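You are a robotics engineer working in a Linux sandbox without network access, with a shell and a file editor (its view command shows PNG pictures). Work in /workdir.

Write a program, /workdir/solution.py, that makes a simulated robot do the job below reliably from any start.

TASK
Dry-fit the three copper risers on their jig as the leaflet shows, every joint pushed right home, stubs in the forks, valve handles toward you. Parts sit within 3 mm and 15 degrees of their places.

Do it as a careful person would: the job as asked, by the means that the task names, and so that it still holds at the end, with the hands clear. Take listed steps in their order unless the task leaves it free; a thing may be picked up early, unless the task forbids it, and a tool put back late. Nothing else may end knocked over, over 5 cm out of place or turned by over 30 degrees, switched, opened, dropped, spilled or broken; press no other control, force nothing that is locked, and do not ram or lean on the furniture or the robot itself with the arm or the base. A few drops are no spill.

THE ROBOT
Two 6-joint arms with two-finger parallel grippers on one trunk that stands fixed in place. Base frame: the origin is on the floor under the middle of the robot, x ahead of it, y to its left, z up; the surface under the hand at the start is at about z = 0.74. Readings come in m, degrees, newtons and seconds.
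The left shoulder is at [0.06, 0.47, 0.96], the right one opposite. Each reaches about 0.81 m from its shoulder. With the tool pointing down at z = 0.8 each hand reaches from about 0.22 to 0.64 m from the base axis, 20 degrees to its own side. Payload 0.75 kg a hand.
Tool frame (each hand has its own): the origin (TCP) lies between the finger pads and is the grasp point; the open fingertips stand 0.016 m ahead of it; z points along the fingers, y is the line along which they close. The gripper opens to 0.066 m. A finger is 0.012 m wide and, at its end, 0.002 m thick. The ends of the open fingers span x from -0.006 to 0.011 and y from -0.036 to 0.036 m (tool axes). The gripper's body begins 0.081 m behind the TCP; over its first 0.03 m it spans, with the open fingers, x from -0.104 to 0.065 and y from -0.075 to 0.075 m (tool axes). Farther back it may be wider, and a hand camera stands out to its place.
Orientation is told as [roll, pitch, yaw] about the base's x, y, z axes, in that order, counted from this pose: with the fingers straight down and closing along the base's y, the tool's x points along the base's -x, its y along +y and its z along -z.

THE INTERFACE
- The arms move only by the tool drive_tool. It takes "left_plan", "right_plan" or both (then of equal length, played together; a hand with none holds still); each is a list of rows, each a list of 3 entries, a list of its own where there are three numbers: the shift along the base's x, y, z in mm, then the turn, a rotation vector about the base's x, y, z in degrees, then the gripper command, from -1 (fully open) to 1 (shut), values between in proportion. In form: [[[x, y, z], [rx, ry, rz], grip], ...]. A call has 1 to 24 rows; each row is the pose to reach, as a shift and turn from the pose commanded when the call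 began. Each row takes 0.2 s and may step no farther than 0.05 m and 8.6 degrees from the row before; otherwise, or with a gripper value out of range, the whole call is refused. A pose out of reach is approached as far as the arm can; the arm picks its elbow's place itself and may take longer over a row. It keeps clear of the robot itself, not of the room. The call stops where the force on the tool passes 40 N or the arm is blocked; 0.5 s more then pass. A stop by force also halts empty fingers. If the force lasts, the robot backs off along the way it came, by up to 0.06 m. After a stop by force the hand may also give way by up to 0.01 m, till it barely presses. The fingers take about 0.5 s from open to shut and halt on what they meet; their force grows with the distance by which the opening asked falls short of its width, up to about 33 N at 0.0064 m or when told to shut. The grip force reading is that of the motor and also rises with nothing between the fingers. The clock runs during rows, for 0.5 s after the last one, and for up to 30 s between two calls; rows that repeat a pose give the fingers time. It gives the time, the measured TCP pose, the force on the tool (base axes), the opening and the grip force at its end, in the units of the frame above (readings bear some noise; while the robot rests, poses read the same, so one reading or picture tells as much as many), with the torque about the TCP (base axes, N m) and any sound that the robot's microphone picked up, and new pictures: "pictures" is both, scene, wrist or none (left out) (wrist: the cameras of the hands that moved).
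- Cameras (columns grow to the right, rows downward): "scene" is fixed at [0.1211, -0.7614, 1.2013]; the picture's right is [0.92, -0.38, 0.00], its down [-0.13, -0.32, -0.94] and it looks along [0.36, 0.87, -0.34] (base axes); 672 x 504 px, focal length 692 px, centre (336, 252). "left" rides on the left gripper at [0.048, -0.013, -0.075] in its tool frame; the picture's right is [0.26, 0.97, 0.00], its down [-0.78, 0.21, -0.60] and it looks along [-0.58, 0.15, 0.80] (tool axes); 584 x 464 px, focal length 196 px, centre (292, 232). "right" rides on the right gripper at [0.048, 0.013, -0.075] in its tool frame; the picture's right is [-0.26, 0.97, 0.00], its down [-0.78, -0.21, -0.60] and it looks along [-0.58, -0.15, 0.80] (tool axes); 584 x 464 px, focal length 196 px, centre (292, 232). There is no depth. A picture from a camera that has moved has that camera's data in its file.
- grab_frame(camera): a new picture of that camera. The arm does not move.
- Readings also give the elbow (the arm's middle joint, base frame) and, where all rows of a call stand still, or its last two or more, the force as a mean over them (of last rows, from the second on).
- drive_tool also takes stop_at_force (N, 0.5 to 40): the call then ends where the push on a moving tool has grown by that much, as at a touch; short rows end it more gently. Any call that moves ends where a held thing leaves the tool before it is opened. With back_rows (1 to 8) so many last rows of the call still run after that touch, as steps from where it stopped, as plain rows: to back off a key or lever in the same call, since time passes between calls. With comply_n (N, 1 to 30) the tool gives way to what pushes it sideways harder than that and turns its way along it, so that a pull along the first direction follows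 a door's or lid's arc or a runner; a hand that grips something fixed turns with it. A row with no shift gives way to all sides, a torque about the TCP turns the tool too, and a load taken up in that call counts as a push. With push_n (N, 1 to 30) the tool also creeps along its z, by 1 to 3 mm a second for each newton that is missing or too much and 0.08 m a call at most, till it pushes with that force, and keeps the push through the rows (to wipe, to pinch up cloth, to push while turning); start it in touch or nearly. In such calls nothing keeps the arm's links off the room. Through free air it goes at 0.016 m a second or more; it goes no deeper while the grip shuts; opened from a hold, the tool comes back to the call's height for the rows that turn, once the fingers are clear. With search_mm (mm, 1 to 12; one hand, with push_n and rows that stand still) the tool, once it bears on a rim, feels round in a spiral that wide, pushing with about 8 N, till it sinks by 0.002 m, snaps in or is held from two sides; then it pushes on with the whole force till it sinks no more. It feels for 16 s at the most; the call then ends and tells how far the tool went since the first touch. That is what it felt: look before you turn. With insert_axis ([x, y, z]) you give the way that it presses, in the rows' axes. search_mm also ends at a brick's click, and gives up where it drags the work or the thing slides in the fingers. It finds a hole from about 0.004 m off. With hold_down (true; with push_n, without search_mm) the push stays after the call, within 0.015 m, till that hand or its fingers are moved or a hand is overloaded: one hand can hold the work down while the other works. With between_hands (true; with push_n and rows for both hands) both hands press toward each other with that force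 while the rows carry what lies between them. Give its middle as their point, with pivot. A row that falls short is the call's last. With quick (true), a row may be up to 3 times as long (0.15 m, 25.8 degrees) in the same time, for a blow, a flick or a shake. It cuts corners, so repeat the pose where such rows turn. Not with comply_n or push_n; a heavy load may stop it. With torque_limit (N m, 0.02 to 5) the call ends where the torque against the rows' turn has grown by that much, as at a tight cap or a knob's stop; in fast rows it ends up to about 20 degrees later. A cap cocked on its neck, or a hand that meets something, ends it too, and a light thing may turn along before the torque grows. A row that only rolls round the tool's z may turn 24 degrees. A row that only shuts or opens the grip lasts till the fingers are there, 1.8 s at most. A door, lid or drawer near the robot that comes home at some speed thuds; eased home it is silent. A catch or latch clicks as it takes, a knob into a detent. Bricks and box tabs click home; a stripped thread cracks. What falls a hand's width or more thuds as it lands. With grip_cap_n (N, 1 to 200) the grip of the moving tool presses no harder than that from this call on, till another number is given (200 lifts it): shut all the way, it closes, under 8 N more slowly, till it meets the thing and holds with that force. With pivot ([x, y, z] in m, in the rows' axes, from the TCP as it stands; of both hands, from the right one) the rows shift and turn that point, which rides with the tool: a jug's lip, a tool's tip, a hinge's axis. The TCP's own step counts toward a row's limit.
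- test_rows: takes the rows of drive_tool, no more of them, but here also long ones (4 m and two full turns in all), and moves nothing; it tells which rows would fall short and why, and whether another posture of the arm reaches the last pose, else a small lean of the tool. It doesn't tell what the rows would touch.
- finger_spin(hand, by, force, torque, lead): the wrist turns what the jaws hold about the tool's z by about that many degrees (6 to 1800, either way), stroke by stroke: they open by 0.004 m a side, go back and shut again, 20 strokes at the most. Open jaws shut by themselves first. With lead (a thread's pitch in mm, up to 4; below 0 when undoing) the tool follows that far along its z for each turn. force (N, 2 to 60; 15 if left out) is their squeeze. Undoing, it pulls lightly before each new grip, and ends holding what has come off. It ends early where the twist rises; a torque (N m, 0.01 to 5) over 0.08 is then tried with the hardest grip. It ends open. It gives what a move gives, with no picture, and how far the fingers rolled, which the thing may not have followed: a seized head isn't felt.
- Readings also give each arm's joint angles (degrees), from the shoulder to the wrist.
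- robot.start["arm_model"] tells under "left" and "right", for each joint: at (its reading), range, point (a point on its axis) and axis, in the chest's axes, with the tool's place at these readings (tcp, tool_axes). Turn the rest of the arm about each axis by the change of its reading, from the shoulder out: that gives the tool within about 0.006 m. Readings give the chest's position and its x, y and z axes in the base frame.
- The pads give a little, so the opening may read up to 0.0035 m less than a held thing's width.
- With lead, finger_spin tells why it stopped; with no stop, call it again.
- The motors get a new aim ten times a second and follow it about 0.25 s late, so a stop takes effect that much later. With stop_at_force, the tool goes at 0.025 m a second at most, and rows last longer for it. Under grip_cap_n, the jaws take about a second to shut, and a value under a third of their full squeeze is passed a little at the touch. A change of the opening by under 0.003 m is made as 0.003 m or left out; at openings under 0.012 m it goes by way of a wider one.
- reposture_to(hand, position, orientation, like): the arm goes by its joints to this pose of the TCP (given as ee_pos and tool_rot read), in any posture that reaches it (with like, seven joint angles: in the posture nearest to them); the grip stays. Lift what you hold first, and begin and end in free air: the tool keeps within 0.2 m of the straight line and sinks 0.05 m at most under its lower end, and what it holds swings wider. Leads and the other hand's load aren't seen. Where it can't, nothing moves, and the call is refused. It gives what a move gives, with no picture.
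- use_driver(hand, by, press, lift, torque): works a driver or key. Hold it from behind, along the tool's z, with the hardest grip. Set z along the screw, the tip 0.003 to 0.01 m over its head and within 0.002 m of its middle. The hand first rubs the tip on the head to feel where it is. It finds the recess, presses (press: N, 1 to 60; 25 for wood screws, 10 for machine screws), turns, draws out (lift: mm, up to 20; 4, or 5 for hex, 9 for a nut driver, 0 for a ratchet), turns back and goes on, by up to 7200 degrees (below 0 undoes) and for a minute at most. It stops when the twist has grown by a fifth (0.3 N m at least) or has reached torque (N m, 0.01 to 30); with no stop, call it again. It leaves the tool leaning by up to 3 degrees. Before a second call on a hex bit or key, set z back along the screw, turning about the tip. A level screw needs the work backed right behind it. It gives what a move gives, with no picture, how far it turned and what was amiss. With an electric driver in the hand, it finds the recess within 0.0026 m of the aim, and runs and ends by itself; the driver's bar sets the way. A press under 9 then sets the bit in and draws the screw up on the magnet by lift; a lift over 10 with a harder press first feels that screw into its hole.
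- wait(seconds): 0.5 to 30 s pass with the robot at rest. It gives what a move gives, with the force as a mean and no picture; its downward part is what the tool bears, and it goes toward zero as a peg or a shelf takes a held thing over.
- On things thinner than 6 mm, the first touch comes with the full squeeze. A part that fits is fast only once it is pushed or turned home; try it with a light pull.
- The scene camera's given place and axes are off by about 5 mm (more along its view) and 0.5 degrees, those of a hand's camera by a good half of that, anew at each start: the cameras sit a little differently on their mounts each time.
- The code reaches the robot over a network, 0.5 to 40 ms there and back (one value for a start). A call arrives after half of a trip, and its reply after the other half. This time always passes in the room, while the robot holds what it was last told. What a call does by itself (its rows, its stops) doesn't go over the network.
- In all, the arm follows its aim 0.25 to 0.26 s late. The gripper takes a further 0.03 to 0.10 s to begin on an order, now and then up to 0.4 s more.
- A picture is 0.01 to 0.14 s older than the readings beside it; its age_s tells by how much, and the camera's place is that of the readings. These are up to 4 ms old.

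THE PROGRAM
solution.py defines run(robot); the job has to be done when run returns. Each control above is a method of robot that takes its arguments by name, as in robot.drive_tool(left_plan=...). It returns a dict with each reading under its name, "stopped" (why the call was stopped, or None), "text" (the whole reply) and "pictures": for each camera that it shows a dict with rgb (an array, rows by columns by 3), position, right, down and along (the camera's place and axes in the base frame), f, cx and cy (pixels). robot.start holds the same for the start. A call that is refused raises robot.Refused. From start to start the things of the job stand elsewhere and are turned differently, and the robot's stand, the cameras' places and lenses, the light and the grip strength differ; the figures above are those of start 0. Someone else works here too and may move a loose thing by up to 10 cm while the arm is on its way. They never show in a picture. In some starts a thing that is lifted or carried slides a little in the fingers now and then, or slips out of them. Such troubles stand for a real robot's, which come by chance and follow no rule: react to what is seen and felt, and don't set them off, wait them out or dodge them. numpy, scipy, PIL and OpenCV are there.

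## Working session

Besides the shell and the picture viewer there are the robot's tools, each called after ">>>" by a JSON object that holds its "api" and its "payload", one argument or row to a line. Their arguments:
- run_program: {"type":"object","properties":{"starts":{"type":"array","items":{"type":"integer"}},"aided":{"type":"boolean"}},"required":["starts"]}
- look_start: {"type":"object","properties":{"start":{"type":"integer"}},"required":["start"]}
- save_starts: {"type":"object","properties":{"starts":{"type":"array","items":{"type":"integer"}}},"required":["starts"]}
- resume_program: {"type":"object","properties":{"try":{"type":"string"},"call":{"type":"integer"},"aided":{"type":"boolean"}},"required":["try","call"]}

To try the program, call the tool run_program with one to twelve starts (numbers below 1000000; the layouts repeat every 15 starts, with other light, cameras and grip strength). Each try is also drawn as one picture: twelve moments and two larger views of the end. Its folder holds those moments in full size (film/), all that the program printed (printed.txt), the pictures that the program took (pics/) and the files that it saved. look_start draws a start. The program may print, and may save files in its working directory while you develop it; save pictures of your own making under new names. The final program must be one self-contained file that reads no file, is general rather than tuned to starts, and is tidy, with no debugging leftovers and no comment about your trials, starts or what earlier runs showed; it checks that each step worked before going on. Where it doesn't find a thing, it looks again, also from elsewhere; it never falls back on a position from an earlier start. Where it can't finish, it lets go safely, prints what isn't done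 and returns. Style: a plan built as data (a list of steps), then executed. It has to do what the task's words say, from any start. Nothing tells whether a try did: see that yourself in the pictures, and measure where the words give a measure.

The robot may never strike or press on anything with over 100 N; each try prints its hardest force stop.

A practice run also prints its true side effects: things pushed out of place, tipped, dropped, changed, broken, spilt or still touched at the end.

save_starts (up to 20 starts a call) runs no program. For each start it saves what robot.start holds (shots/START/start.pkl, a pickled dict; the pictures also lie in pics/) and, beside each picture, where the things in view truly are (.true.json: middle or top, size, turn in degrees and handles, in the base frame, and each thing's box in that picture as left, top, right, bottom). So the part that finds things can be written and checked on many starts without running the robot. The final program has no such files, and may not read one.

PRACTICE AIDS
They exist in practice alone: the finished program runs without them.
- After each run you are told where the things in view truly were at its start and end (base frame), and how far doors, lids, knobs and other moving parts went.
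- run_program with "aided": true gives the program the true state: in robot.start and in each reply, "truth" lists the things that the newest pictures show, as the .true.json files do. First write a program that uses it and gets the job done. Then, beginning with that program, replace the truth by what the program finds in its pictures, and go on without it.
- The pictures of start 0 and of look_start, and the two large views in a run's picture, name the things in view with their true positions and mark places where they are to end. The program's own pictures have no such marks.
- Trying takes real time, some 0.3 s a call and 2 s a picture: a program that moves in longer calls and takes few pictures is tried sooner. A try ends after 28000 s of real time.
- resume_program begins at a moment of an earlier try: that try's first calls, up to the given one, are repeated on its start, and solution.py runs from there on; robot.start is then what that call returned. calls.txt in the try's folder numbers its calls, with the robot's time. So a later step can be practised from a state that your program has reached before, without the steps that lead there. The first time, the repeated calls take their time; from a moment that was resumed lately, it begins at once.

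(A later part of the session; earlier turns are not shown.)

```bash
cd /workdir && cat src/h_work.py dev/trial.py dev/rig.py solution.py dev/ed.py
```

```text
# ---------------------------------------------------------------- handling parts

class Lost(Trouble):
    """A part is not where the map has it."""

    def __init__(self, part):
        super().__init__(f"a {part.name} is not where it was")
        self.part = part


class Handler(Planner):
    """Takes loose parts and sets them down."""

    def sights(self, arm, part):
        """Correct a resting part's place by a look from close by. Tells whether it is there."""
        view = self.look(arm)
        share = fit([view], opaque(self.things()), {part: on_bench(part, 3)}, shaky=(0.01, 0.01))[part]
        mat = view.tones[view.covered([part]) * view.unscreened > 0, 1] < -0.15
        return share > 0.35 and mat.mean() < 0.25

    def approach(self, arm, visit):
        self.park(self.other(arm))
        self.set_jaws(arm, visit.opening)
        self.go(arm, arm.solve(visit.tool @ shift(-BACK_OFF * Z)))

    def grip(self, arm, part, grasp, tool):
        """Shut the jaws on a part and check its width."""
        self.slide(arm, tool)
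        self.settle(arm, tool, np.zeros(3), tool[:3, 2], 1.2 * MM, 1.5 * MM)
        self.set_jaws(arm, 0)
        if not -4.5 * MM < arm.width - part.shape.grasps.width[grasp] < 2.5 * MM:
            self.let_go(arm, part.shape.grasps.width[grasp])
            raise Lost(part)
        arm.held, arm.grasp, arm.grip, arm.bias = part, grasp, inv(part.shape.grasps.tool[grasp]), np.eye(4)

    def let_go(self, arm, width=0):
        arm.held = None
        self.set_jaws(arm, min(max(arm.width + 2 * MM, width) + GAPE, OPEN))
        self.slide(arm, arm.pose() @ shift(-BACK_OFF * Z))

    def take(self, part, move):
        arm, visit = move.arm, move.visits[0]
        part.T = visit.pose
        self.approach(arm, visit)
        if not self.sights(arm, part):
            raise Lost(part)
        self.grip(arm, part, move.grasp, part.T @ inv(visit.pose) @ visit.tool)
        self.slide(arm, shift(visit.way[-1]) @ arm.pose())

    def in_grip(self, arm, doubt):
        """The spread of a held part."""
        tool = arm.pose()
        return spread(tool[:3, :3], np.multiply((2, 1, 2), doubt), np.multiply((2, 3, 2), doubt), tool[:3, 3] - arm.held.T[:3, 3])

    def set_down(self, arm, visit):
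        part = arm.held
        self.go(arm, arm.solve(shift(visit.way[-1]) @ visit.pose @ inv(arm.grip)))
        fit([self.look(arm)], [], {part: self.in_grip(arm, 1)}, shaky=(0.01, 0.01))
        arm.grip = inv(arm.pose()) @ part.T
        tool = visit.pose @ inv(arm.grip)
        tool = shift(max(MM - lowest((inv(self.bench) @ tool)[None], visit.opening)[0], 0) * Z) @ tool
        self.slide(arm, shift(4 * MM * Z) @ tool)
        self.slide(arm, tool, 4 * MM, free=False)
        part.T = visit.pose
        self.let_go(arm)

    def unblocked(self, part, move):
        """The part and its move, or those of a part that has to be moved out of the way first."""
        chosen = [part]
        while blockers := [thing for visit in move.visits for thing in visit.blockers if thing not in chosen]:
            clearing = self.staging(blockers[0], self.last_use(blockers[0]), shunned=chosen)
            if not clearing:
                break
            part, move = blockers[0], clearing
            chosen.append(part)
        return part, move

    def carry(self, part, move):
        self.take(part, move)
        self.set_down(move.arm, move.visits[1])

    def fetch(self, step):
        """Get a part for a step into a hand, held as the joint needs it. Gives the hand's move."""
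        for _ in range(8):
            wanted, move, direct = self.next_move(step)
            part, move = self.unblocked(wanted, move)
            if direct and part is wanted:
                self.take(part, move)
                return move
            self.carry(part, move)
        raise Trouble(f"the {step.part} does not come to hand")

    def make_room(self):
        """Move the parts that the risers would shut in to where they stay in reach."""
        for wanted in [part for part in self.loose if self.crowds_jig(part)]:
            while self.crowds_jig(wanted) and self.shut_in(wanted) and (move := self.staging(wanted, self.last_use(wanted))):
                self.carry(*self.unblocked(wanted, move))


# ---------------------------------------------------------------- making joints

GAP = 2.5 * MM
FORK = 48 * MM
STIR = (0.5, 0.7, 0.7, 0.7, 0.5)
SPIRAL = (*np.linspace(0.5, 2.2, 13), 1.6, 0.8)


def apart(T, seat):
    """How far a part's end is out from its seat, and how far aside."""
    x, y, z = (inv(seat) @ T)[:3, 3]
    return z, np.hypot(x, y)


class Fitter(Handler):
    """Joins a held part to its riser under the other hand's camera."""

    def watch(self, arm, step, visit, spent=()):
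        """Bring the other camera to where it sees the joint from the side, across the holder's line of sight."""
        observer, part, seat = self.other(arm), arm.held, visit.pose
        tool, probes = seat @ inv(arm.grip), apply(seat, np.vstack([ring(9 * MM, z * MM) for z in (6, 24)]))
        stops = [arm.things(arm.solve(T)) for T in (shift(visit.way[1]) @ tool, tool, tool @ shift(-BACK_OFF * Z))]
        sights = unit(np.array([apply(tool, EYE), *spent]) - probes.mean(0))
        self.go(observer, *viewpoints(
            observer, probes, self.things() + sum(stops, arm.things()) + [Thing(part.name, part.shape, seat)],
            opaque(self.things(part, self.mounted[step.riser, step.base])) + stops[0],
            lambda way: 4 * (way @ seat[:3, 2] - 0.15) ** 2 + 4 * ((way @ sights.T) ** 2).sum(1), (0.09, 0.3)))

    def on_riser(self, key, pushed=False):
        """Put a mounted part at its place, to be fitted from there. Gives its spread."""
        part = self.mounted[key]
        part.T = self.places[key]
        if key[1] == "flange":
            return spread(np.eye(3), 0.3, 0.2)
        spin = 0.1 if part.shape.spins_freely(part.T) else 4
        return spread(np.eye(3), (3.5 if pushed else 1.5, 1.5, 1), (2, 3, spin), part.middle - part.T[:3, 3])

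    def measure(self, arm, step, pose, doubt):
        """Fit the held part and the one that takes it in both cameras. Gives the seat, as the holding arm counts it."""
        part, base = arm.held, self.mounted[step.riser, step.base]
        views = [self.look(arm), self.look(self.other(arm))]
        believed, loose = views[0].T, {base: self.on_riser((step.riser, step.base), is_level(pose)), part: self.in_grip(arm, doubt)}
        views[0].T, part.T = inv(arm.bias) @ believed, inv(arm.bias) @ part.T
        shares = fit(views, opaque(self.things()), loose, [thing for thing in self.landmarks if thing is not base])
        arm.bias = believed @ inv(views[0].T)
        part.T = arm.bias @ part.T
        arm.grip = inv(arm.pose()) @ part.T
        if min(shares.values()) < 0.3:
            return None
        mouth, axis = apply(base.T @ outlet(step.base, step.part), SOCKET * MM * Z), pose[:3, 2]
        if step.part == "long tube":
            fork = apply(self.places[step.riser, "flange"], -FORK * X)
            axis = unit(unit((fork - mouth) * (1, 1, 0)) + 2 * DEG * Z)
        elif step.part == "cap":
            axis = base.T[:3, 2]
        return arm.bias @ frame(swing(pose[:3, 2], axis) @ pose[:3, :3], mouth - SOCKET * MM * axis)

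    def hover(self, arm, seat, out, lift=0):
        T = shift(lift * Z) @ seat @ shift(out * Z) @ inv(arm.grip)
        self.settle(arm, T, arm.grip[:3, 3], seat[:3, 2], 0.45 * MM, 1.2 * MM)

    def advance(self, arm, seat, start, out, force, radii=()):
        """Push the held part straight on from the tool frame `start` till it is so far out. Tells how far out it is."""
        self.push(arm, shift((out - apart(start @ arm.grip, seat)[0]) * seat[:3, 2]) @ start, force, radii)
        return apart(arm.held.T, seat)[0]

    def peck(self, arm, seat, start):
        """Try the part in the mouth. Tells whether it seems to have gone in."""
        mouth = SOCKET * MM
        if is_level(seat):
            return self.advance(arm, seat, start, mouth - 5 * MM, 0.5) < mouth - 2 * MM
        out = self.advance(arm, seat, start, mouth - 2.5 * MM, 1)
        if out > mouth - 2 * MM:
            out = self.advance(arm, seat, start, out - MM, 2.5, SPIRAL)
        return out < mouth - 2 * MM

    def press_home(self, arm, seat, start):
        """Push an entered part to the bottom of its socket, then hold it at ease where it belongs."""
        if is_level(seat):
            self.advance(arm, seat, start, -2 * MM, 2)
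            self.advance(arm, seat, start, -4 * MM, 4, STIR)
            out = -0.5 * MM
        else:
            if self.advance(arm, seat, start, MM, 2, STIR) < 6 * MM:
                self.advance(arm, seat, start, -0.5 * MM, 5, STIR)
            out = apart(arm.held.T, seat)[0]
        self.slide(arm, seat @ shift(out * Z) @ inv(arm.grip), 4 * MM, free=False)

    def join(self, arm, step, visit):
        """Measure and act by turns till the held part is home."""
        rest = start = None
        spent, doubt, misses = [], 1.5, 0
        self.watch(arm, step, visit)
        for _ in range(16):
            seat = self.measure(arm, step, visit.pose, doubt)
            if seat is None:
                doubt, misses = 3, misses + 2
            else:
                (out, aside), doubt = apart(arm.held.T, seat), 1
                if out < 1.5 * MM and aside < 2.5 * MM:
                    return
                if out < (SOCKET - 2) * MM and aside < 2 * MM:
                    self.press_home(arm, seat if rest is None else rest, arm.pose() if start is None else start)
                elif out < (SOCKET + 1) * MM:
                    self.slide(arm, shift((SOCKET * MM + 2 * GAP - out) * seat[:3, 2]) @ arm.pose(), 4 * MM, free=False)
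                    misses += 1
                elif aside > 2 * MM or out > SOCKET * MM + 3 * GAP:
                    if step.part == "long tube" and aside > 10 * MM:
                        self.hover(arm, seat, SOCKET * MM + 2 * GAP, 17 * MM)
                    self.hover(arm, seat, SOCKET * MM + GAP)
                    doubt = 0.5
                else:
                    self.hover(arm, seat, SOCKET * MM + GAP)
                    rest, start = seat, arm.pose()
                    if self.peck(arm, seat, start) and not is_level(seat):
                        self.press_home(arm, seat, start)
            if misses > 1:
                spent, misses = spent + [self.other(arm).camera()[:3, 3]], 0
                self.watch(arm, step, visit, spent)
        raise Trouble(f"the {step.part} does not go home on the {step.riser} riser")

    def gauge(self, keys, views):
        """Fit mounted parts in views. Tells the share of each that was found."""
        loose = {self.mounted[key]: self.on_riser(key) for key in keys}
        shares = fit(views, opaque(self.things()), loose, [thing for thing in self.landmarks if thing not in loose])
        return {key: shares[self.mounted[key]] for key in keys}

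    def mount(self, step):
        move = self.fetch(step)
        arm, visit, part = move.arm, move.visits[1], move.arm.held
        self.go(arm, arm.solve(shift(visit.way[-1]) @ visit.pose @ inv(arm.grip)))
        self.join(arm, step, visit)
        self.loose.remove(part)
        self.mounted[step.riser, step.part] = part
        self.let_go(arm)
        self.gauge([(step.riser, step.base), (step.riser, step.part)], [self.look(arm), self.look(self.other(arm))])
        self.park(self.other(arm))


class Job(Fitter):
    pass
from rig import *
import glob
TN={'medium cut':'medium tube','long cut':'long tube','short cut':'short tube','tee':'tee','elbow':'elbow','end cap':'cap','red-':'red valve','blue-':'blue valve','arrester':'arrester'}
def kind_of(t): return next((v for k,v in TN.items() if k in t['name']),t['name'])
def fact(t): c=np.array(t['centre'])*1e3; return f"{kind_of(t)[:4]}({c[0]:.0f},{c[1]:.0f},{c[2]:.0f} t{t['tilt']} y{t['yaw']:.0f})"
def facts(j,riser):
    p=j.places[riser,'flange'][:3,3]
    return ' '.join(fact(t) for t in sorted(j.robot.seen,key=lambda t:t['centre'][2]) if abs(t['centre'][1]-p[1])<.025 and abs(t['centre'][0]-p[0]+.05)<.09 and t['centre'][2]>.785)
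def near(j,p):
    T=[t for t in j.robot.seen if kind_of(t)==p.name]
    return fact(min(T,key=lambda t:norm(np.array(t['centre'])-p.middle))) if T else ''
def off(j,key):
    p=j.mounted[key]; P=j.places[key]; d=(p.middle-apply(P,p.shape.middle))/MM; w=twist_between(P,p.T)[3:]/DEG
    return f"{key[1][:4]}[{d[0]:.1f} {d[1]:.1f} {d[2]:.1f}|{w[0]:.0f} {w[1]:.0f} {w[2]:.0f}]"
def wrap(name,before=None,after=None):
    f=getattr(Job,name)
    def g(j,*a,**k):
        if before: before(j,*a,**k)
        r=f(j,*a,**k)
        if after: after(j,r,*a,**k)
        return r
    setattr(Job,name,g)
LAST={}
_fit=sol.fit
def fit(views,things,loose,*a,**k):
    r=_fit(views,things,loose,*a,**k); LAST.update(views=views,things=list(things)+[t for t in loose if t not in things],shares=r); return r
sol.fit=fit
def snap(j,tag,P,size=150):
    V=LAST['views']; sheet([crop(v,LAST['things'],P,size,3) for v in V[:4]],min(len(V),4),f'{j.robot.n:04d}_{tag}.jpg')
def sh(): return ' '.join(f'{x:.2f}' for x in LAST['shares'].values())
def m_after(j,seat,arm,step,pose,doubt):
    part=arm.held; b=(apply(arm.bias,part.T[:3,3])-part.T[:3,3])/MM
    x=None if seat is None else (inv(frame(swing(Z,seat[:3,2]),seat[:3,3]))@part.T)
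    G=part.shape.grasps.tool[arm.grasp]; s=twist_between(inv(G),arm.grip)
    j.robot.say('  meas',None if x is None else f'{(x[:3,3]/MM).round(1)} tilt {angle_between(x[:3,2],Z)/DEG:.0f}',sh(),'bias',b.round(1),'slip',(s[:3]/MM).round(1),(s[3:]/DEG).round(),off(j,(step.riser,step.base)),facts(j,step.riser))
    T=part.T; part.T=inv(arm.bias)@T; snap(j,'m',pose[:3,3]); part.T=T
wrap('measure',after=m_after)
wrap('advance',after=lambda j,r,arm,seat,start,out,force,radii=():j.robot.say(f'     push to {out/MM:.1f} {force}N -> {r/MM:.1f} aside {apart(arm.held.T,seat)[1]/MM:.1f}',j.robot.last[arm.name+'_wrist_force']))
wrap('hover',after=lambda j,r,arm,seat,out,lift=0:j.robot.say('     hover',(np.array(apart(arm.held.T,shift(lift*Z)@seat))/MM).round(1)))
wrap('take',before=lambda j,part,m:j.robot.say('take',told(j,part,m)),after=lambda j,r,part,m:j.robot.say('  width',m.arm.width))
def s_before(j,arm,part): LAST['was']=part.T
def s_after(j,r,arm,part):
    d=twist_between(LAST['was'],part.T); j.robot.say('  sight',r,sh(),(d[:3]/MM).round(1),(d[3:]/DEG).round(),(part.middle/MM).round(1),near(j,part)); snap(j,'s',part.middle,200)
wrap('sights',s_before,s_after)
wrap('set_down',after=lambda j,r,arm,v:j.robot.say('  set down',sh()))
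def w_after(j,r,arm,step,visit,spent=()):
    w=j.other(arm).camera()[:3,3]-visit.pose[:3,3]; w0=apply(visit.tool,EYE)-visit.pose[:3,3]
    j.robot.say(f'  watch d{norm(w)/MM:.0f} axis{angle_between(w,visit.pose[:3,2])/DEG:.0f} own{angle_between(w,w0)/DEG:.0f}')
wrap('watch',after=w_after)
def g_after(j,r,keys,views):
    j.robot.say('  gauge',' '.join(f'{off(j,k)}{r[k]:.2f}' for k in keys),facts(j,keys[-1][0])); snap(j,'g',j.mounted[keys[-1]].middle,220)
wrap('gauge',after=g_after)
def checkpoint(j,tag): dump(j,f'cp{j.robot.n:04d}.pkl'); j.robot.say('==',tag,f'clock {j.robot.last["clock"]:.0f} cpu {time.process_time():.0f}')
wrap('mount',after=lambda j,r,step:checkpoint(j,f'{step.riser} {step.part}'))
wrap('survey',after=lambda j,r:checkpoint(j,f'survey jig {j.jig.T[:3,3]/MM} missing {j.missing()}'))
def trial(robot,body,cp=None):
    s=Spy(robot)
    if cp: j=load(cp,s); s.n=int(cp[-8:-4])
    else: j=Job(s)
    try: body(j)
    except Exception: s.say(traceback.format_exc()); checkpoint(j,'crash')
    finally: s.close()
import pickle,sys,time,traceback,os
import numpy as np, cv2
import sol
from sol import *
np.set_printoptions(suppress=True,linewidth=220,precision=2)
SHAPES={**KINDS,**{k:v for k,v in vars(sol).items() if isinstance(v,Shape)},**{f'n{i}':v for i,v in enumerate(NEIGHBOURS)},'f0':FINGERS[0],'f1':FINGERS[1]}
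NAMES={id(v):k for k,v in SHAPES.items()}
def dump(o,f):
    class P(pickle.Pickler):
        def persistent_id(s,x): return 'robot' if isinstance(x,Spy) else NAMES.get(id(x))
    with open(f,'wb') as h: P(h).dump(o)
def load(f,robot=None):
    class U(pickle.Unpickler):
        def persistent_load(s,k): return robot if k=='robot' else SHAPES.get(k,PLINTH)
    with open(f,'rb') as h: o=U(h).load()
    for x in (o if isinstance(o,tuple) else [o]):
        if isinstance(x,Body): x.robot=robot
    return o
def _state(v): return {k:x for k,x in v.__dict__.items() if k not in('tones','unscreened')}
Thing.landmark=property(lambda t:t.name in('jig','flange'),lambda t,v:None)
View.__getstate__=_state
class Spy:
    "logs every call"
    def __init__(s,robot):
        s.robot=robot; s.Refused=robot.Refused; s.start=robot.start; s.t0=time.time()
        s.n=0; s.last=s.start; s.seen=s.start.get('truth',[]); s.out=open('exp.txt','w'); s.log=[]
    def __getattr__(s,name):
        def call(**k):
            r=getattr(s.robot,name)(**k); s.n+=1; s.seen=r.get('truth') or s.seen
            s.log.append((name,k,{a:b for a,b in r.items() if a!='pictures'}))
            if 'left_ee_pos' in r: s.last=r
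            snd=[l for l in r['text'].split('\n') if any(w in l for w in ('sound','click','thud','heard','stopped','reach','left the'))]
            if snd: s.say('   !!',snd)
            return r
        return call
    def say(s,*a): print(f'[{s.n} {time.time()-s.t0:.0f}s]',*a,file=s.out,flush=True)
    def truth(s,name,p):
        T=[t for t in s.seen if name in t['name']]
        if not T: return None
        t=min(T,key=lambda t:np.linalg.norm(np.array(t['centre'])-p)); return t['centre'],t['tilt'],t['yaw']
    def save(s,o,name): dump(o,f'{name}.pkl'); s.say('checkpoint',name)
    def close(s): pickle.dump(s.log,open('log.pkl','wb')); s.out.close()
def draw(v,things,scale=2,col=(0,255,255)):
    im=cv2.resize(v.rgb[...,::-1],None,fx=scale,fy=scale,interpolation=cv2.INTER_CUBIC)
    for t in things:
        e=(t.landmark or isinstance(t.shape,Kind)) and v.edges(t,things,1,1.5*MM)
        if e:
            for u in ((v.pixels(e[0])+.5)*scale).astype(int): im[u[1],u[0]]=col
    return im
def crop(v,things,P,size=130,scale=4):
    u=np.clip(v.pixels(P).astype(int)-size//2,0,[584-size,464-size])*scale
    return draw(v,things,scale)[u[1]:u[1]+size*scale,u[0]:u[0]+size*scale]
def sheet(ims,cols,out='/workdir/tmp/m.png',scale=1):
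    ims=list(ims)
    while len(ims)%cols: ims.append(np.zeros_like(ims[0]))
    cv2.imwrite(out,cv2.resize(np.vstack([np.hstack(ims[i:i+cols]) for i in range(0,len(ims),cols)]),None,fx=scale,fy=scale,interpolation=cv2.INTER_AREA))
def full(v,things,scale=1.3):
    im=cv2.resize(v.rgb[...,::-1],None,fx=scale,fy=scale,interpolation=cv2.INTER_CUBIC)
    for t in things:
        e=(t.landmark or isinstance(t.shape,Kind)) and v.edges(t,things,1,2.5*MM)
        if e:
            for u in ((v.pixels(e[0])+.5)*scale).astype(int): im[u[1]:u[1]+2,u[0]:u[0]+2]=(255,255,0) if t.landmark else (255,0,255)
    return im
def rel(j,p): return (apply(inv(j.jig.T),p)/MM).round().astype(int).tolist()
def tool(T):
    z=T[:3,2]; az=np.arctan2(z[1],z[0]); tilt=np.arccos(-z[2]); R=leaning(az,tilt,0).T@T[:3,:3]
    return f"az{az/DEG:.0f}/t{tilt/DEG:.0f}/r{np.arctan2(R[1,0],R[0,0])/DEG:.0f}"
def told(j,part,m):
    g=part.shape.grasps[m.grasp]; v=m.visits[-1]
    return f"{part.name}@{rel(j,part.middle)[:2]} {m.arm.name[0].upper()} c{m.cost:.1f} hold{(g.middle/MM).round().astype(int).tolist()} d{norm(g.middle-g.tool[:3,3])/MM:.0f} "+' > '.join(tool(v.tool) for v in m.visits)+(f' STAGE{rel(j,apply(v.pose,part.shape.middle))}' if len(v.way)==2 else '')+''.join(f' BLOCK {b.name}' for v in m.visits for b in v.blockers)
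import sys; sys.path.insert(0,'/workdir/dev')
from trial import *
def body(j):
    j.survey(); j.make_room()
    for step in PLAN: j.mount(step)
def run(robot): trial(robot,body)
def sub(p,*pairs):
    p='/workdir/'+p; s=open(p).read()
    for a,b in zip(pairs[::2],pairs[1::2]):
        assert a in s,(p,a); s=s.replace(a,b)
    open(p,'w').write(s)
def between(p,a,b,new):
    p='/workdir/'+p; s=open(p).read(); i=s.index(a); k=s.index(b,i) if b else len(s)
    open(p,'w').write(s[:i]+new+s[k:])
```

```bash
cd /workdir && cut -c1-230 runs/028_start13/exp.txt; echo; cut -c1-230 runs/028_start3/exp.txt | head -60
```

```text
[69 201s] == survey jig [594.47  -1.45 756.59] missing [] clock 191 cpu 37
[69 234s] take medium tube@[-41, 171] L c8.6 hold[0, 0, 59] d12 az30/t39/r-180 > az-66/t40/r180
[73 257s]   sight True 0.43 [-0.7 -0.7 -0.4] [ 0.  0. -0.] [553.  169.2 776.1] medi(554,172,778 t0 y90)
[76 265s]   width 0.0145
[80 292s]   watch d158 axis69 own72
[82 293s]   meas [-0.2 -0.1 32.3] tilt 1 0.50 0.48 bias [ 0.3 -0.9  1.5] slip [ 1.4 -0.4 -0.9] [ 0. -2.  0.] flan[0.1 -0.1 0.2|-0 0 -0] medi(595,0,833 t3 y-2)
[86 308s]      hover [11.4  0.5]
[88 309s]   meas [-0.4 -0.1 11.6] tilt 1 0.58 0.52 bias [ 0.1 -1.1  1.6] slip [ 1.7 -0.4 -0.9] [ 0. -2. -0.] flan[0.2 0.1 0.1|-0 0 -0] medi(595,0,812 t2 y-2)
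[91 315s]   meas [-1.9  1.1 18.1] tilt 1 0.55 0.49 bias [ 0.3 -1.2  1.8] slip [ 1.8 -0.5 -0.5] [ 0. -2. -0.] flan[0.3 0.0 -0.0|-0 0 -0] medi(594,1,819 t2 y-2)
[95 327s]      hover [12.6  2.8]
[97 329s]   meas [-1.4  1.4 12.7] tilt 0 0.51 0.49 bias [ 0.1 -0.7  1.8] slip [ 2.  -1.1 -0.6] [ 0. -1.  0.] flan[0.2 0.0 -0.1|-0 0 -0] medi(593,1,813 t1 y-2)
[99 336s]   watch d177 axis65 own72
[101 338s]   meas [-3.   1.7 15.2] tilt 1 0.62 0.66 bias [ 0.2 -0.8  1.8] slip [ 2.5 -0.3 -0.3] [-0. -1. -0.] flan[0.1 -0.2 -0.0|0 -0 0] medi(592,2,816 t1 y-2)
[105 353s]      hover [12.7  1.8]
[107 354s]   meas [-1.   0.  12.3] tilt 1 0.58 0.65 bias [ 0.4 -0.7  1.9] slip [ 3.2 -0.2  0.6] [-0. -0. -0.] flan[0.0 -0.1 0.0|0 -0 0] medi(593,1,813 t1 y-2)
[110 359s]   meas [-3.1  2.5 13.2] tilt 0 0.61 0.67 bias [ 0.3 -0.8  1.9] slip [ 3.6 -0.1  0.2] [-0.  0. -0.] flan[0.1 -0.3 0.0|0 0 -0] medi(592,3,814 t1 y-2)
[113 379s]   watch d224 axis75 own70
[115 380s]   meas [-4.3  1.4 15.2] tilt 2 0.57 0.64 bias [ 0.1 -0.7  2.1] slip [3.6 1.1 1.6] [-1.  1. -1.] flan[-0.0 -0.1 -0.2|-0 -0 0] medi(591,3,817 t1 y-2)
[119 394s]      hover [17.1  0.8]
[121 396s]   meas [-0.4 -0.3 18.8] tilt 0 0.59 0.58 bias [ 0.2 -0.6  1.7] slip [3.8 1.4 0.2] [-1.  0. -1.] flan[0.0 0.0 -0.3|-0 -0 0] medi(595,1,819 t3 y-2)
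[125 410s]      hover [13.5  1.4]
[126 412s]      push to 10.2 1N -> 13.2 aside 0.9 [5.0, -4.2, 4.7]
[127 416s]      push to 12.2 2.5N -> 13.2 aside 1.2 [2.0, -0.7, 5.6]
[129 418s]   meas [ 0.6  1.3 13.5] tilt 1 0.53 0.63 bias [ 0.1 -0.8  1.7] slip [ 3.4  1.7 -0.6] [-1. -1. -1.] flan[0.0 -0.1 -0.3|-0 -0 0] medi(596,2,813 t3 y-2)
[132 424s]   meas [ 0.3  1.6 14.7] tilt 1 0.51 0.59 bias [-0.  -0.7  1.7] slip [ 4.1  1.1 -0.9] [-1. -0. -1.] flan[-0.1 -0.1 -0.3|-0 -0 0] medi(595,2,813 t4 y-2)
[134 431s]      hover [14.   0.2]
[135 434s]      push to 10.2 1N -> 14.1 aside 0.6 [-3.9, 3.2, 6.3]
[136 439s]      push to 13.1 2.5N -> 14.0 aside 0.6 [-9.3, 7.1, 3.9]
[138 440s]   meas [-1.1 -0.1 12.5] tilt 1 0.55 0.59 bias [ 0.1 -0.7  1.6] slip [ 2.7  1.5 -0.3] [-1. -1. -1.] flan[0.0 -0.1 -0.1|-0 -0 0] medi(594,1,813 t4 y-2)
[140 454s]   watch d190 axis80 own79
[142 456s]   meas [-1.8  3.7 14.1] tilt 3 0.62 0.67 bias [ 0.2 -1.   1.7] slip [ 1.4 -0.8 -1.8] [ 0. -3. -0.] flan[0.1 -0.1 -0.3|0 -0 0] medi(593,2,814 t4 y-2)
[146 465s]      hover [15.3  0.9]
[148 466s]   meas [ 0.3 -0.2 15.1] tilt 1 0.60 0.64 bias [ 0.2 -0.8  1.7] slip [ 1.2 -0.2 -1.8] [-0. -3. -0.] flan[0.1 -0.1 -0.3|0 -0 0] medi(596,-1,815 t1 y-2)
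[148 467s]      hover [15.1  0.4]
[149 468s]      push to 10.2 1N -> 7.1 aside 0.5 [3.1, -2.3, 2.1]
[150 471s]      push to 1.0 2N -> 0.6 aside 0.5 [-15.1, 10.3, 5.3]
[151 475s]      push to -0.5 5N -> 0.6 aside 1.2 [-0.5, -0.6, 3.0]
[154 481s]   meas [ 0.2  0.7 -0.5] tilt 0 0.59 0.62 bias [-0.1 -1.1  1.8] slip [ 0.9 -0.4 -1. ] [ 0. -3. -0.] flan[0.2 -0.1 -0.3|0 -0 0] medi(595,0,801 t0 y-1)
[158 486s]   gauge flan[-0.1 -0.2 -0.3|0 -0 0]0.63 medi[0.1 0.6 -0.6|-0 -0 -0]0.54 medi(595,0,800 t0 y-1)
[160 492s] == cold medium tube clock 410 cpu 82
[160 497s] take medium tube@[-136, 172] L c3.3 hold[0, 0, 45] d2 az-70/t50/r-0 > az-84/t50/r-0
[164 507s]   sight True 0.37 [ 0.1 -2.5  1.2] [ 0. -0. -0.] [458.7 168.4 776.4] medi(458,172,778 t0 y90)
[168 515s]   width 0.0142
[171 531s]   watch d160 axis45 own91
[173 532s]   meas [-0.1 -1.2 32.4] tilt 1 0.62 0.43 bias [ 0.2 -0.7  1.1] slip [-1.4 -0.5 -1.3] [ 0. -1.  0.] flan[0.2 -0.1 -0.0|0 0 0] medi(595,81,833 t1 y76)
[177 545s]      hover [13.7  0.7]
[179 546s]   meas [ 0.4  1.8 14. ] tilt 1 0.60 0.55 bias [ 0.1 -1.   0.8] slip [-0.7 -0.3 -2.1] [0. 0. 0.] flan[0.2 -0.0 0.0|-0 -0 0] medi(595,82,814 t0 y77)
[183 560s]      hover [14.6  0.7]
[184 564s]      push to 10.2 1N -> 11.7 aside 0.3 [-9.2, 4.4, 3.6]
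[185 569s]      push to 10.7 2.5N -> 7.9 aside 2.4 [2.2, -2.2, 1.5]
[186 572s]      push to 1.0 2N -> 2.5 aside 0.1 [-1.4, 1.4, 4.2]
[187 575s]      push to -0.5 5N -> 0.4 aside 0.7 [3.9, -0.7, 8.5]
[190 579s]   meas [-0.  -0.9  0.7] tilt 0 0.59 0.57 bias [ 0.2 -1.3  0.7] slip [-1.3 -0.2 -1.6] [-0. -1.  0.] flan[0.1 -0.0 0.1|-0 -0 0] medi(595,80,801 t1 y77)
[194 585s]   gauge flan[0.1 -0.2 0.2|-0 -0 0]0.64 medi[-0.2 0.2 -0.0|0 0 0]0.51 medi(595,80,800 t0 y77)
[196 596s] == hot medium tube clock 500 cpu 90
[196 600s] take medium tube@[-89, 218] L c3.0 hold[0, 0, 45] d2 az60/t30/r0 > az-150/t30/r0 STAGE[-270, 0, 14]
[200 612s]   sight True 0.57 [ 0.9  2.5 -0.4] [-0.  0.  0.] [507.4 219.4 775.8] medi(506,218,778 t0 y90)
[203 619s]   width 0.0146
[210 643s]   set down 0.59
[210 645s] take medium tube@[-270, 0] R c2.7 hold[0, 0, 38] d2 az90/t50/r0 > az84/t50/r-0
[216 658s]   sight True 0.47 [ 2.9  5.4 -0.5] [ 0. -0. -0.] [327.1   4.7 770.6] medi(328,3,772 t0 y-120)
[220 666s]   width 0.0146
[223 680s]   watch d161 axis66 own103
[225 681s]   meas [ 3.  -4.5 31.4] tilt 1 0.45 0.51 bias [ 0.   0.3 -0.4] slip [ 0.4 -0.3 -0.2] [ 1.  0. -1.] flan[-0.0 0.1 -0.4|-0 -0 0] medi(598,-85,832 t1 y-126)
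[229 693s]      hover [17.5  1.6]
[231 695s]   meas [ 1.5 -0.1 18.2] tilt 2 0.47 0.54 bias [-0.2  0.7 -0.9] slip [ 0.7 -0.4 -0.9] [ 2.  2. -2.] flan[0.1 0.1 -0.4|-0 -0 0] medi(597,-80,818 t1 y-126)
[235 706s]      hover [15.3  0.2]
[236 709s]      push to 10.2 1N -> 9.2 aside 0.5 [-11.6, -6.1, 4.3]
[237 712s]      push to 1.0 2N -> 1.5 aside 0.6 [-4.8, -3.7, 6.1]
[238 714s]      push to -0.5 5N -> 0.6 aside 0.6 [6.6, 2.8, 0.7]
[241 720s]   meas [ 0.9 -0.1  0.6] tilt 1 0.43 0.60 bias [-0.3  1.  -1. ] slip [ 0.5 -1.  -0.8] [ 2.  2. -3.] flan[0.1 -0.2 -0.2|0 -0 0] medi(596,-81,800 t3 y-126)
[245 727s]   gauge flan[0.1 -0.1 -0.7|-0 -0 0]0.51 medi[0.4 -0.3 -2.0|1 1 -0]0.40 medi(595,-80,797 t0 y-125)
[247 734s] == return medium tube clock 626 cpu 100
[247 738s] take tee@[-254, -195] R c6.7 hold[0, 0, 44] d12 az-117/t30/r-178 > az110/t60/r0 STAGE[-270, 0, 7]
[250 745s]   sight True 0.63 [-0.3  1.2 -1.8] [-0.  0. -0.] [ 339.4 -194.5  746.2] tee(341,-194,749 t90 y152)
[253 753s]   width 0.0161
[259 772s]   set down 0.19
[259 772s] take tee@[-270, 0] R c3.5 hold[0, 0, 44] d8 az80/t50/r-0 > az60/t50/r-0
[262 776s]   sight False 0.23 [3.2 1.9 0.4] [-0. -0. -2.] [327.5   1.5 764. ] tee(321,-7,749 t90 y-168)
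[262 776s] Traceback (most recent call last):
  File "/workdir/dev/trial.py", line 60, in trial
    try: body(j)
         ~~~~^^^
  File "solution.py", line 5, in body
    for step in PLAN: j.mount(step)
                      ~~~~~~~^^^^^^
  File "/workdir/dev/trial.py", line 19, in g
    r=f(j,*a,**k)
  File "/workdir/dev/sol.py", line 1753, in mount
    move = self.fetch(step)
  File "/workdir/dev/sol.py", line 1613, in fetch
    self.take(part, move)
    ~~~~~~~~~^^^^^^^^^^^^
  File "/workdir/dev/trial.py", line 19, in g
    r=f(j,*a,**k)
  File "/workdir/dev/sol.py", line 1571, in take
    raise Lost(part)
sol.Lost: a tee is not where it was

[262 776s] == crash clock 663 cpu 105

[67 187s] == survey jig [544.66 -46.25 755.28] missing [] clock 178 cpu 34
[67 217s] take medium tube@[-137, 173] R c3.7 hold[0, 0, 45] d8 az50/t40/r0 > az91/t40/r0
[71 239s]   sight True 0.67 [ 0.9  1.1 -1.3] [ 0.  0. -0.] [407.6 126.2 773.9] medi(408,122,778 t0 y90)
[75 251s]   width 0.0146
[78 267s]   watch d170 axis52 own84
[80 269s]   meas [-0.1 -0.9 33.2] tilt 1 0.65 0.42 bias [-0.4 -0.6 -0.6] slip [ 0.4 -0.6 -2.3] [ 1.  0. -1.] flan[0.1 -0.0 -0.2|-0 -0 0] medi(544,-52,835 t1 y130)
[84 286s]      hover [15.6  2. ]
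[86 288s]   meas [ 1.8 -1.  16.6] tilt 1 0.67 0.51 bias [-0.6 -0.6 -1.1] slip [ 1.2 -0.4 -3.8] [ 1.  1. -1.] flan[0.2 0.0 -0.2|0 -0 -0] medi(547,-51,818 t1 y129)
[89 300s]      hover [16.1  0.3]
[91 301s]   meas [-0.1 -0.7 16.8] tilt 1 0.68 0.61 bias [-0.6 -0.9 -1.3] slip [ 1.3 -0.3 -4.7] [ 1.  1. -0.] flan[0.2 0.1 -0.1|-0 -0 0] medi(545,-50,817 t1 y130)
[92 305s]      hover [15.4  0.3]
[93 307s]      push to 10.2 1N -> 11.9 aside 1.0 [0.5, -0.3, 1.9]
[94 312s]      push to 10.9 2.5N -> 8.7 aside 0.2 [1.0, 1.5, 0.5]
[95 315s]      push to 1.0 2N -> 0.1 aside 0.4 [7.0, 3.3, 6.0]
[96 319s]      push to -0.5 5N -> 0.0 aside 0.5 [-4.7, -2.4, 7.5]
[99 324s]   meas [-0.2 -0.7  0.7] tilt 1 0.69 0.57 bias [-0.8 -0.7 -1.3] slip [ 2.  -0.1 -5.2] [ 1.  2. -1.] flan[0.1 0.2 0.0|-0 -0 0] medi(546,-50,801 t1 y130)
[103 330s]   gauge flan[0.1 0.1 -0.3|-0 -0 -0]0.70 medi[-0.2 0.0 -0.5|-1 1 0]0.50 medi(545,-50,800 t0 y130)
[105 337s] == cold medium tube clock 296 cpu 68
[105 340s] take medium tube@[-88, 218] L c3.0 hold[0, 0, 38] d8 az1/t60/r0 > az-96/t60/r-0
[110 354s]   sight True 0.67 [5.9 0.4 0.4] [0. 0. 0.] [460.8 171.8 775.7] medi(456,168,778 t0 y90)
[113 363s]   width 0.0147
[117 384s]   watch d154 axis77 own114
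[119 386s]   meas [-1.9 -0.  32.2] tilt 0 0.61 0.49 bias [-1.  -0.3 -1. ] slip [ 1.7 -0.2 -0.1] [-0.  0. -1.] flan[0.2 -0.1 -0.2|0 0 -0] medi(544,35,833 t0 y-6)
[123 401s]      hover [18.   2.7]
[125 403s]   meas [ 2.8 -1.1 17.4] tilt 0 0.61 0.47 bias [-1.1 -0.3 -1.1] slip [ 2.5 -0.  -0. ] [-0. -0. -1.] flan[0.2 0.0 -0.2|-0 0 0] medi(548,34,818 t1 y-6)
[129 416s]      hover [20.5  2.5]
[131 418s]   meas [ 2.3 -0.9 20.1] tilt 1 0.61 0.46 bias [-1.1 -0.2 -1.3] slip [ 3.1  0.1 -0.1] [-0. -1. -1.] flan[0.1 -0.0 -0.1|-0 0 0] medi(548,33,822 t1 y-7)
[134 426s]      hover [15.3  0.2]
[136 428s]   meas [ 0.2  0.9 16.3] tilt 1 0.61 0.51 bias [-1.3 -0.3 -1.6] slip [ 3.   0.  -1.1] [-0. -1. -1.] flan[0.2 0.0 -0.2|-0 0 0] medi(546,34,817 t1 y-7)
[140 440s]      hover [17.8  0.3]
[141 442s]      push to 10.2 1N -> 12.5 aside 2.6 [-7.5, 4.1, 3.5]
[142 446s]      push to 11.5 2.5N -> 13.6 aside 0.1 [-4.2, 2.8, 0.8]
[144 449s]   meas [-0.1  0.7 13.2] tilt 1 0.61 0.47 bias [-1.2 -0.4 -1.5] slip [ 3.5 -0.2 -1.6] [-0. -2. -1.] flan[0.1 0.0 0.0|-0 0 0] medi(545,33,814 t1 y-7)
[147 455s]   meas [-1.3  1.3 12.3] tilt 2 0.64 0.44 bias [-1.1 -0.2 -1.3] slip [ 3.5 -0.  -1.9] [-0. -3. -1.] flan[0.1 0.2 0.0|-0 -0 0] medi(544,34,813 t1 y-7)
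[150 506s]   watch d156 axis27 own92
[152 507s]   meas [-0.6  2.8 17.7] tilt 0 0.60 0.48 bias [-1.1 -0.2 -1.8] slip [ 3.7  0.1 -3.4] [-0. -1. -1.] flan[-0.0 0.0 0.1|-0 -0 0] medi(544,34,818 t1 y-7)
[154 512s]      hover [15.6  0.3]
[156 513s]   meas [ 0.1  1.5 15.4] tilt 2 0.61 0.60 bias [-0.9 -0.2 -1.6] slip [ 4.3 -0.  -4.6] [-0. -0. -1.] flan[0.0 -0.0 0.1|-0 -0 0] medi(545,31,816 t2 y-7)
[159 522s]      hover [15.3  0.1]
[160 524s]      push to 10.2 1N -> 11.4 aside 0.5 [-10.6, 4.8, 2.1]
[161 528s]      push to 10.4 2.5N -> 5.9 aside 1.7 [4.4, -1.6, 0.8]
[162 532s]      push to 1.0 2N -> 0.2 aside 0.6 [2.3, 0.6, 1.2]
[163 535s]      push to -0.5 5N -> 0.0 aside 0.5 [-9.6, 5.5, 8.2]
[166 540s]   meas [ 0.5 -0.7  0.5] tilt 1 0.59 0.56 bias [-1.  -0.2 -2. ] slip [ 4.5  0.3 -4.3] [-1. -1. -0.] flan[-0.1 -0.1 0.5|-0 -0 0] medi(545,30,801 t1 y-6)
[170 545s]   gauge flan[0.0 -0.2 0.2|-0 -0 -0]0.62 medi[0.1 0.2 0.2|-0 -0 0]0.57 medi(545,30,800 t0 y-6)
[172 552s] == hot medium tube clock 471 cpu 99
[172 556s] take medium tube@[-41, 172] L c2.2 hold[0, 0, 24] d2 az1/t50/r-180 > az-110/t50/r180 STAGE[-270, 70, 15]
[176 569s]   sight True 0.43 [ 1.   0.4 -0.6] [ 0. -0. -0.] [503.2 125.6 775.1] medi(504,122,778 t0 y90)
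[181 583s]   width 0.0137
[188 611s]   set down 0.38
[188 612s] take medium tube@[-270, 70] R c2.0 hold[0, 0, 31] d2 az111/t50/r0 > az91/t50/r0
[194 626s]   sight False 0.28 [-0.6  2.9  0. ] [0. 0. 0.] [273.7  24.4 771.2] medi(279,19,772 t0 y-21)
[194 626s] Traceback (most recent call last):
  File "/workdir/dev/trial.py", line 60, in trial
    try: body(j)
         ~~~~^^^
  File "solution.py", line 5, in body
    for step in PLAN: j.mount(step)
                      ~~~~~~~^^^^^^
  File "/workdir/dev/trial.py", line 19, in g
```

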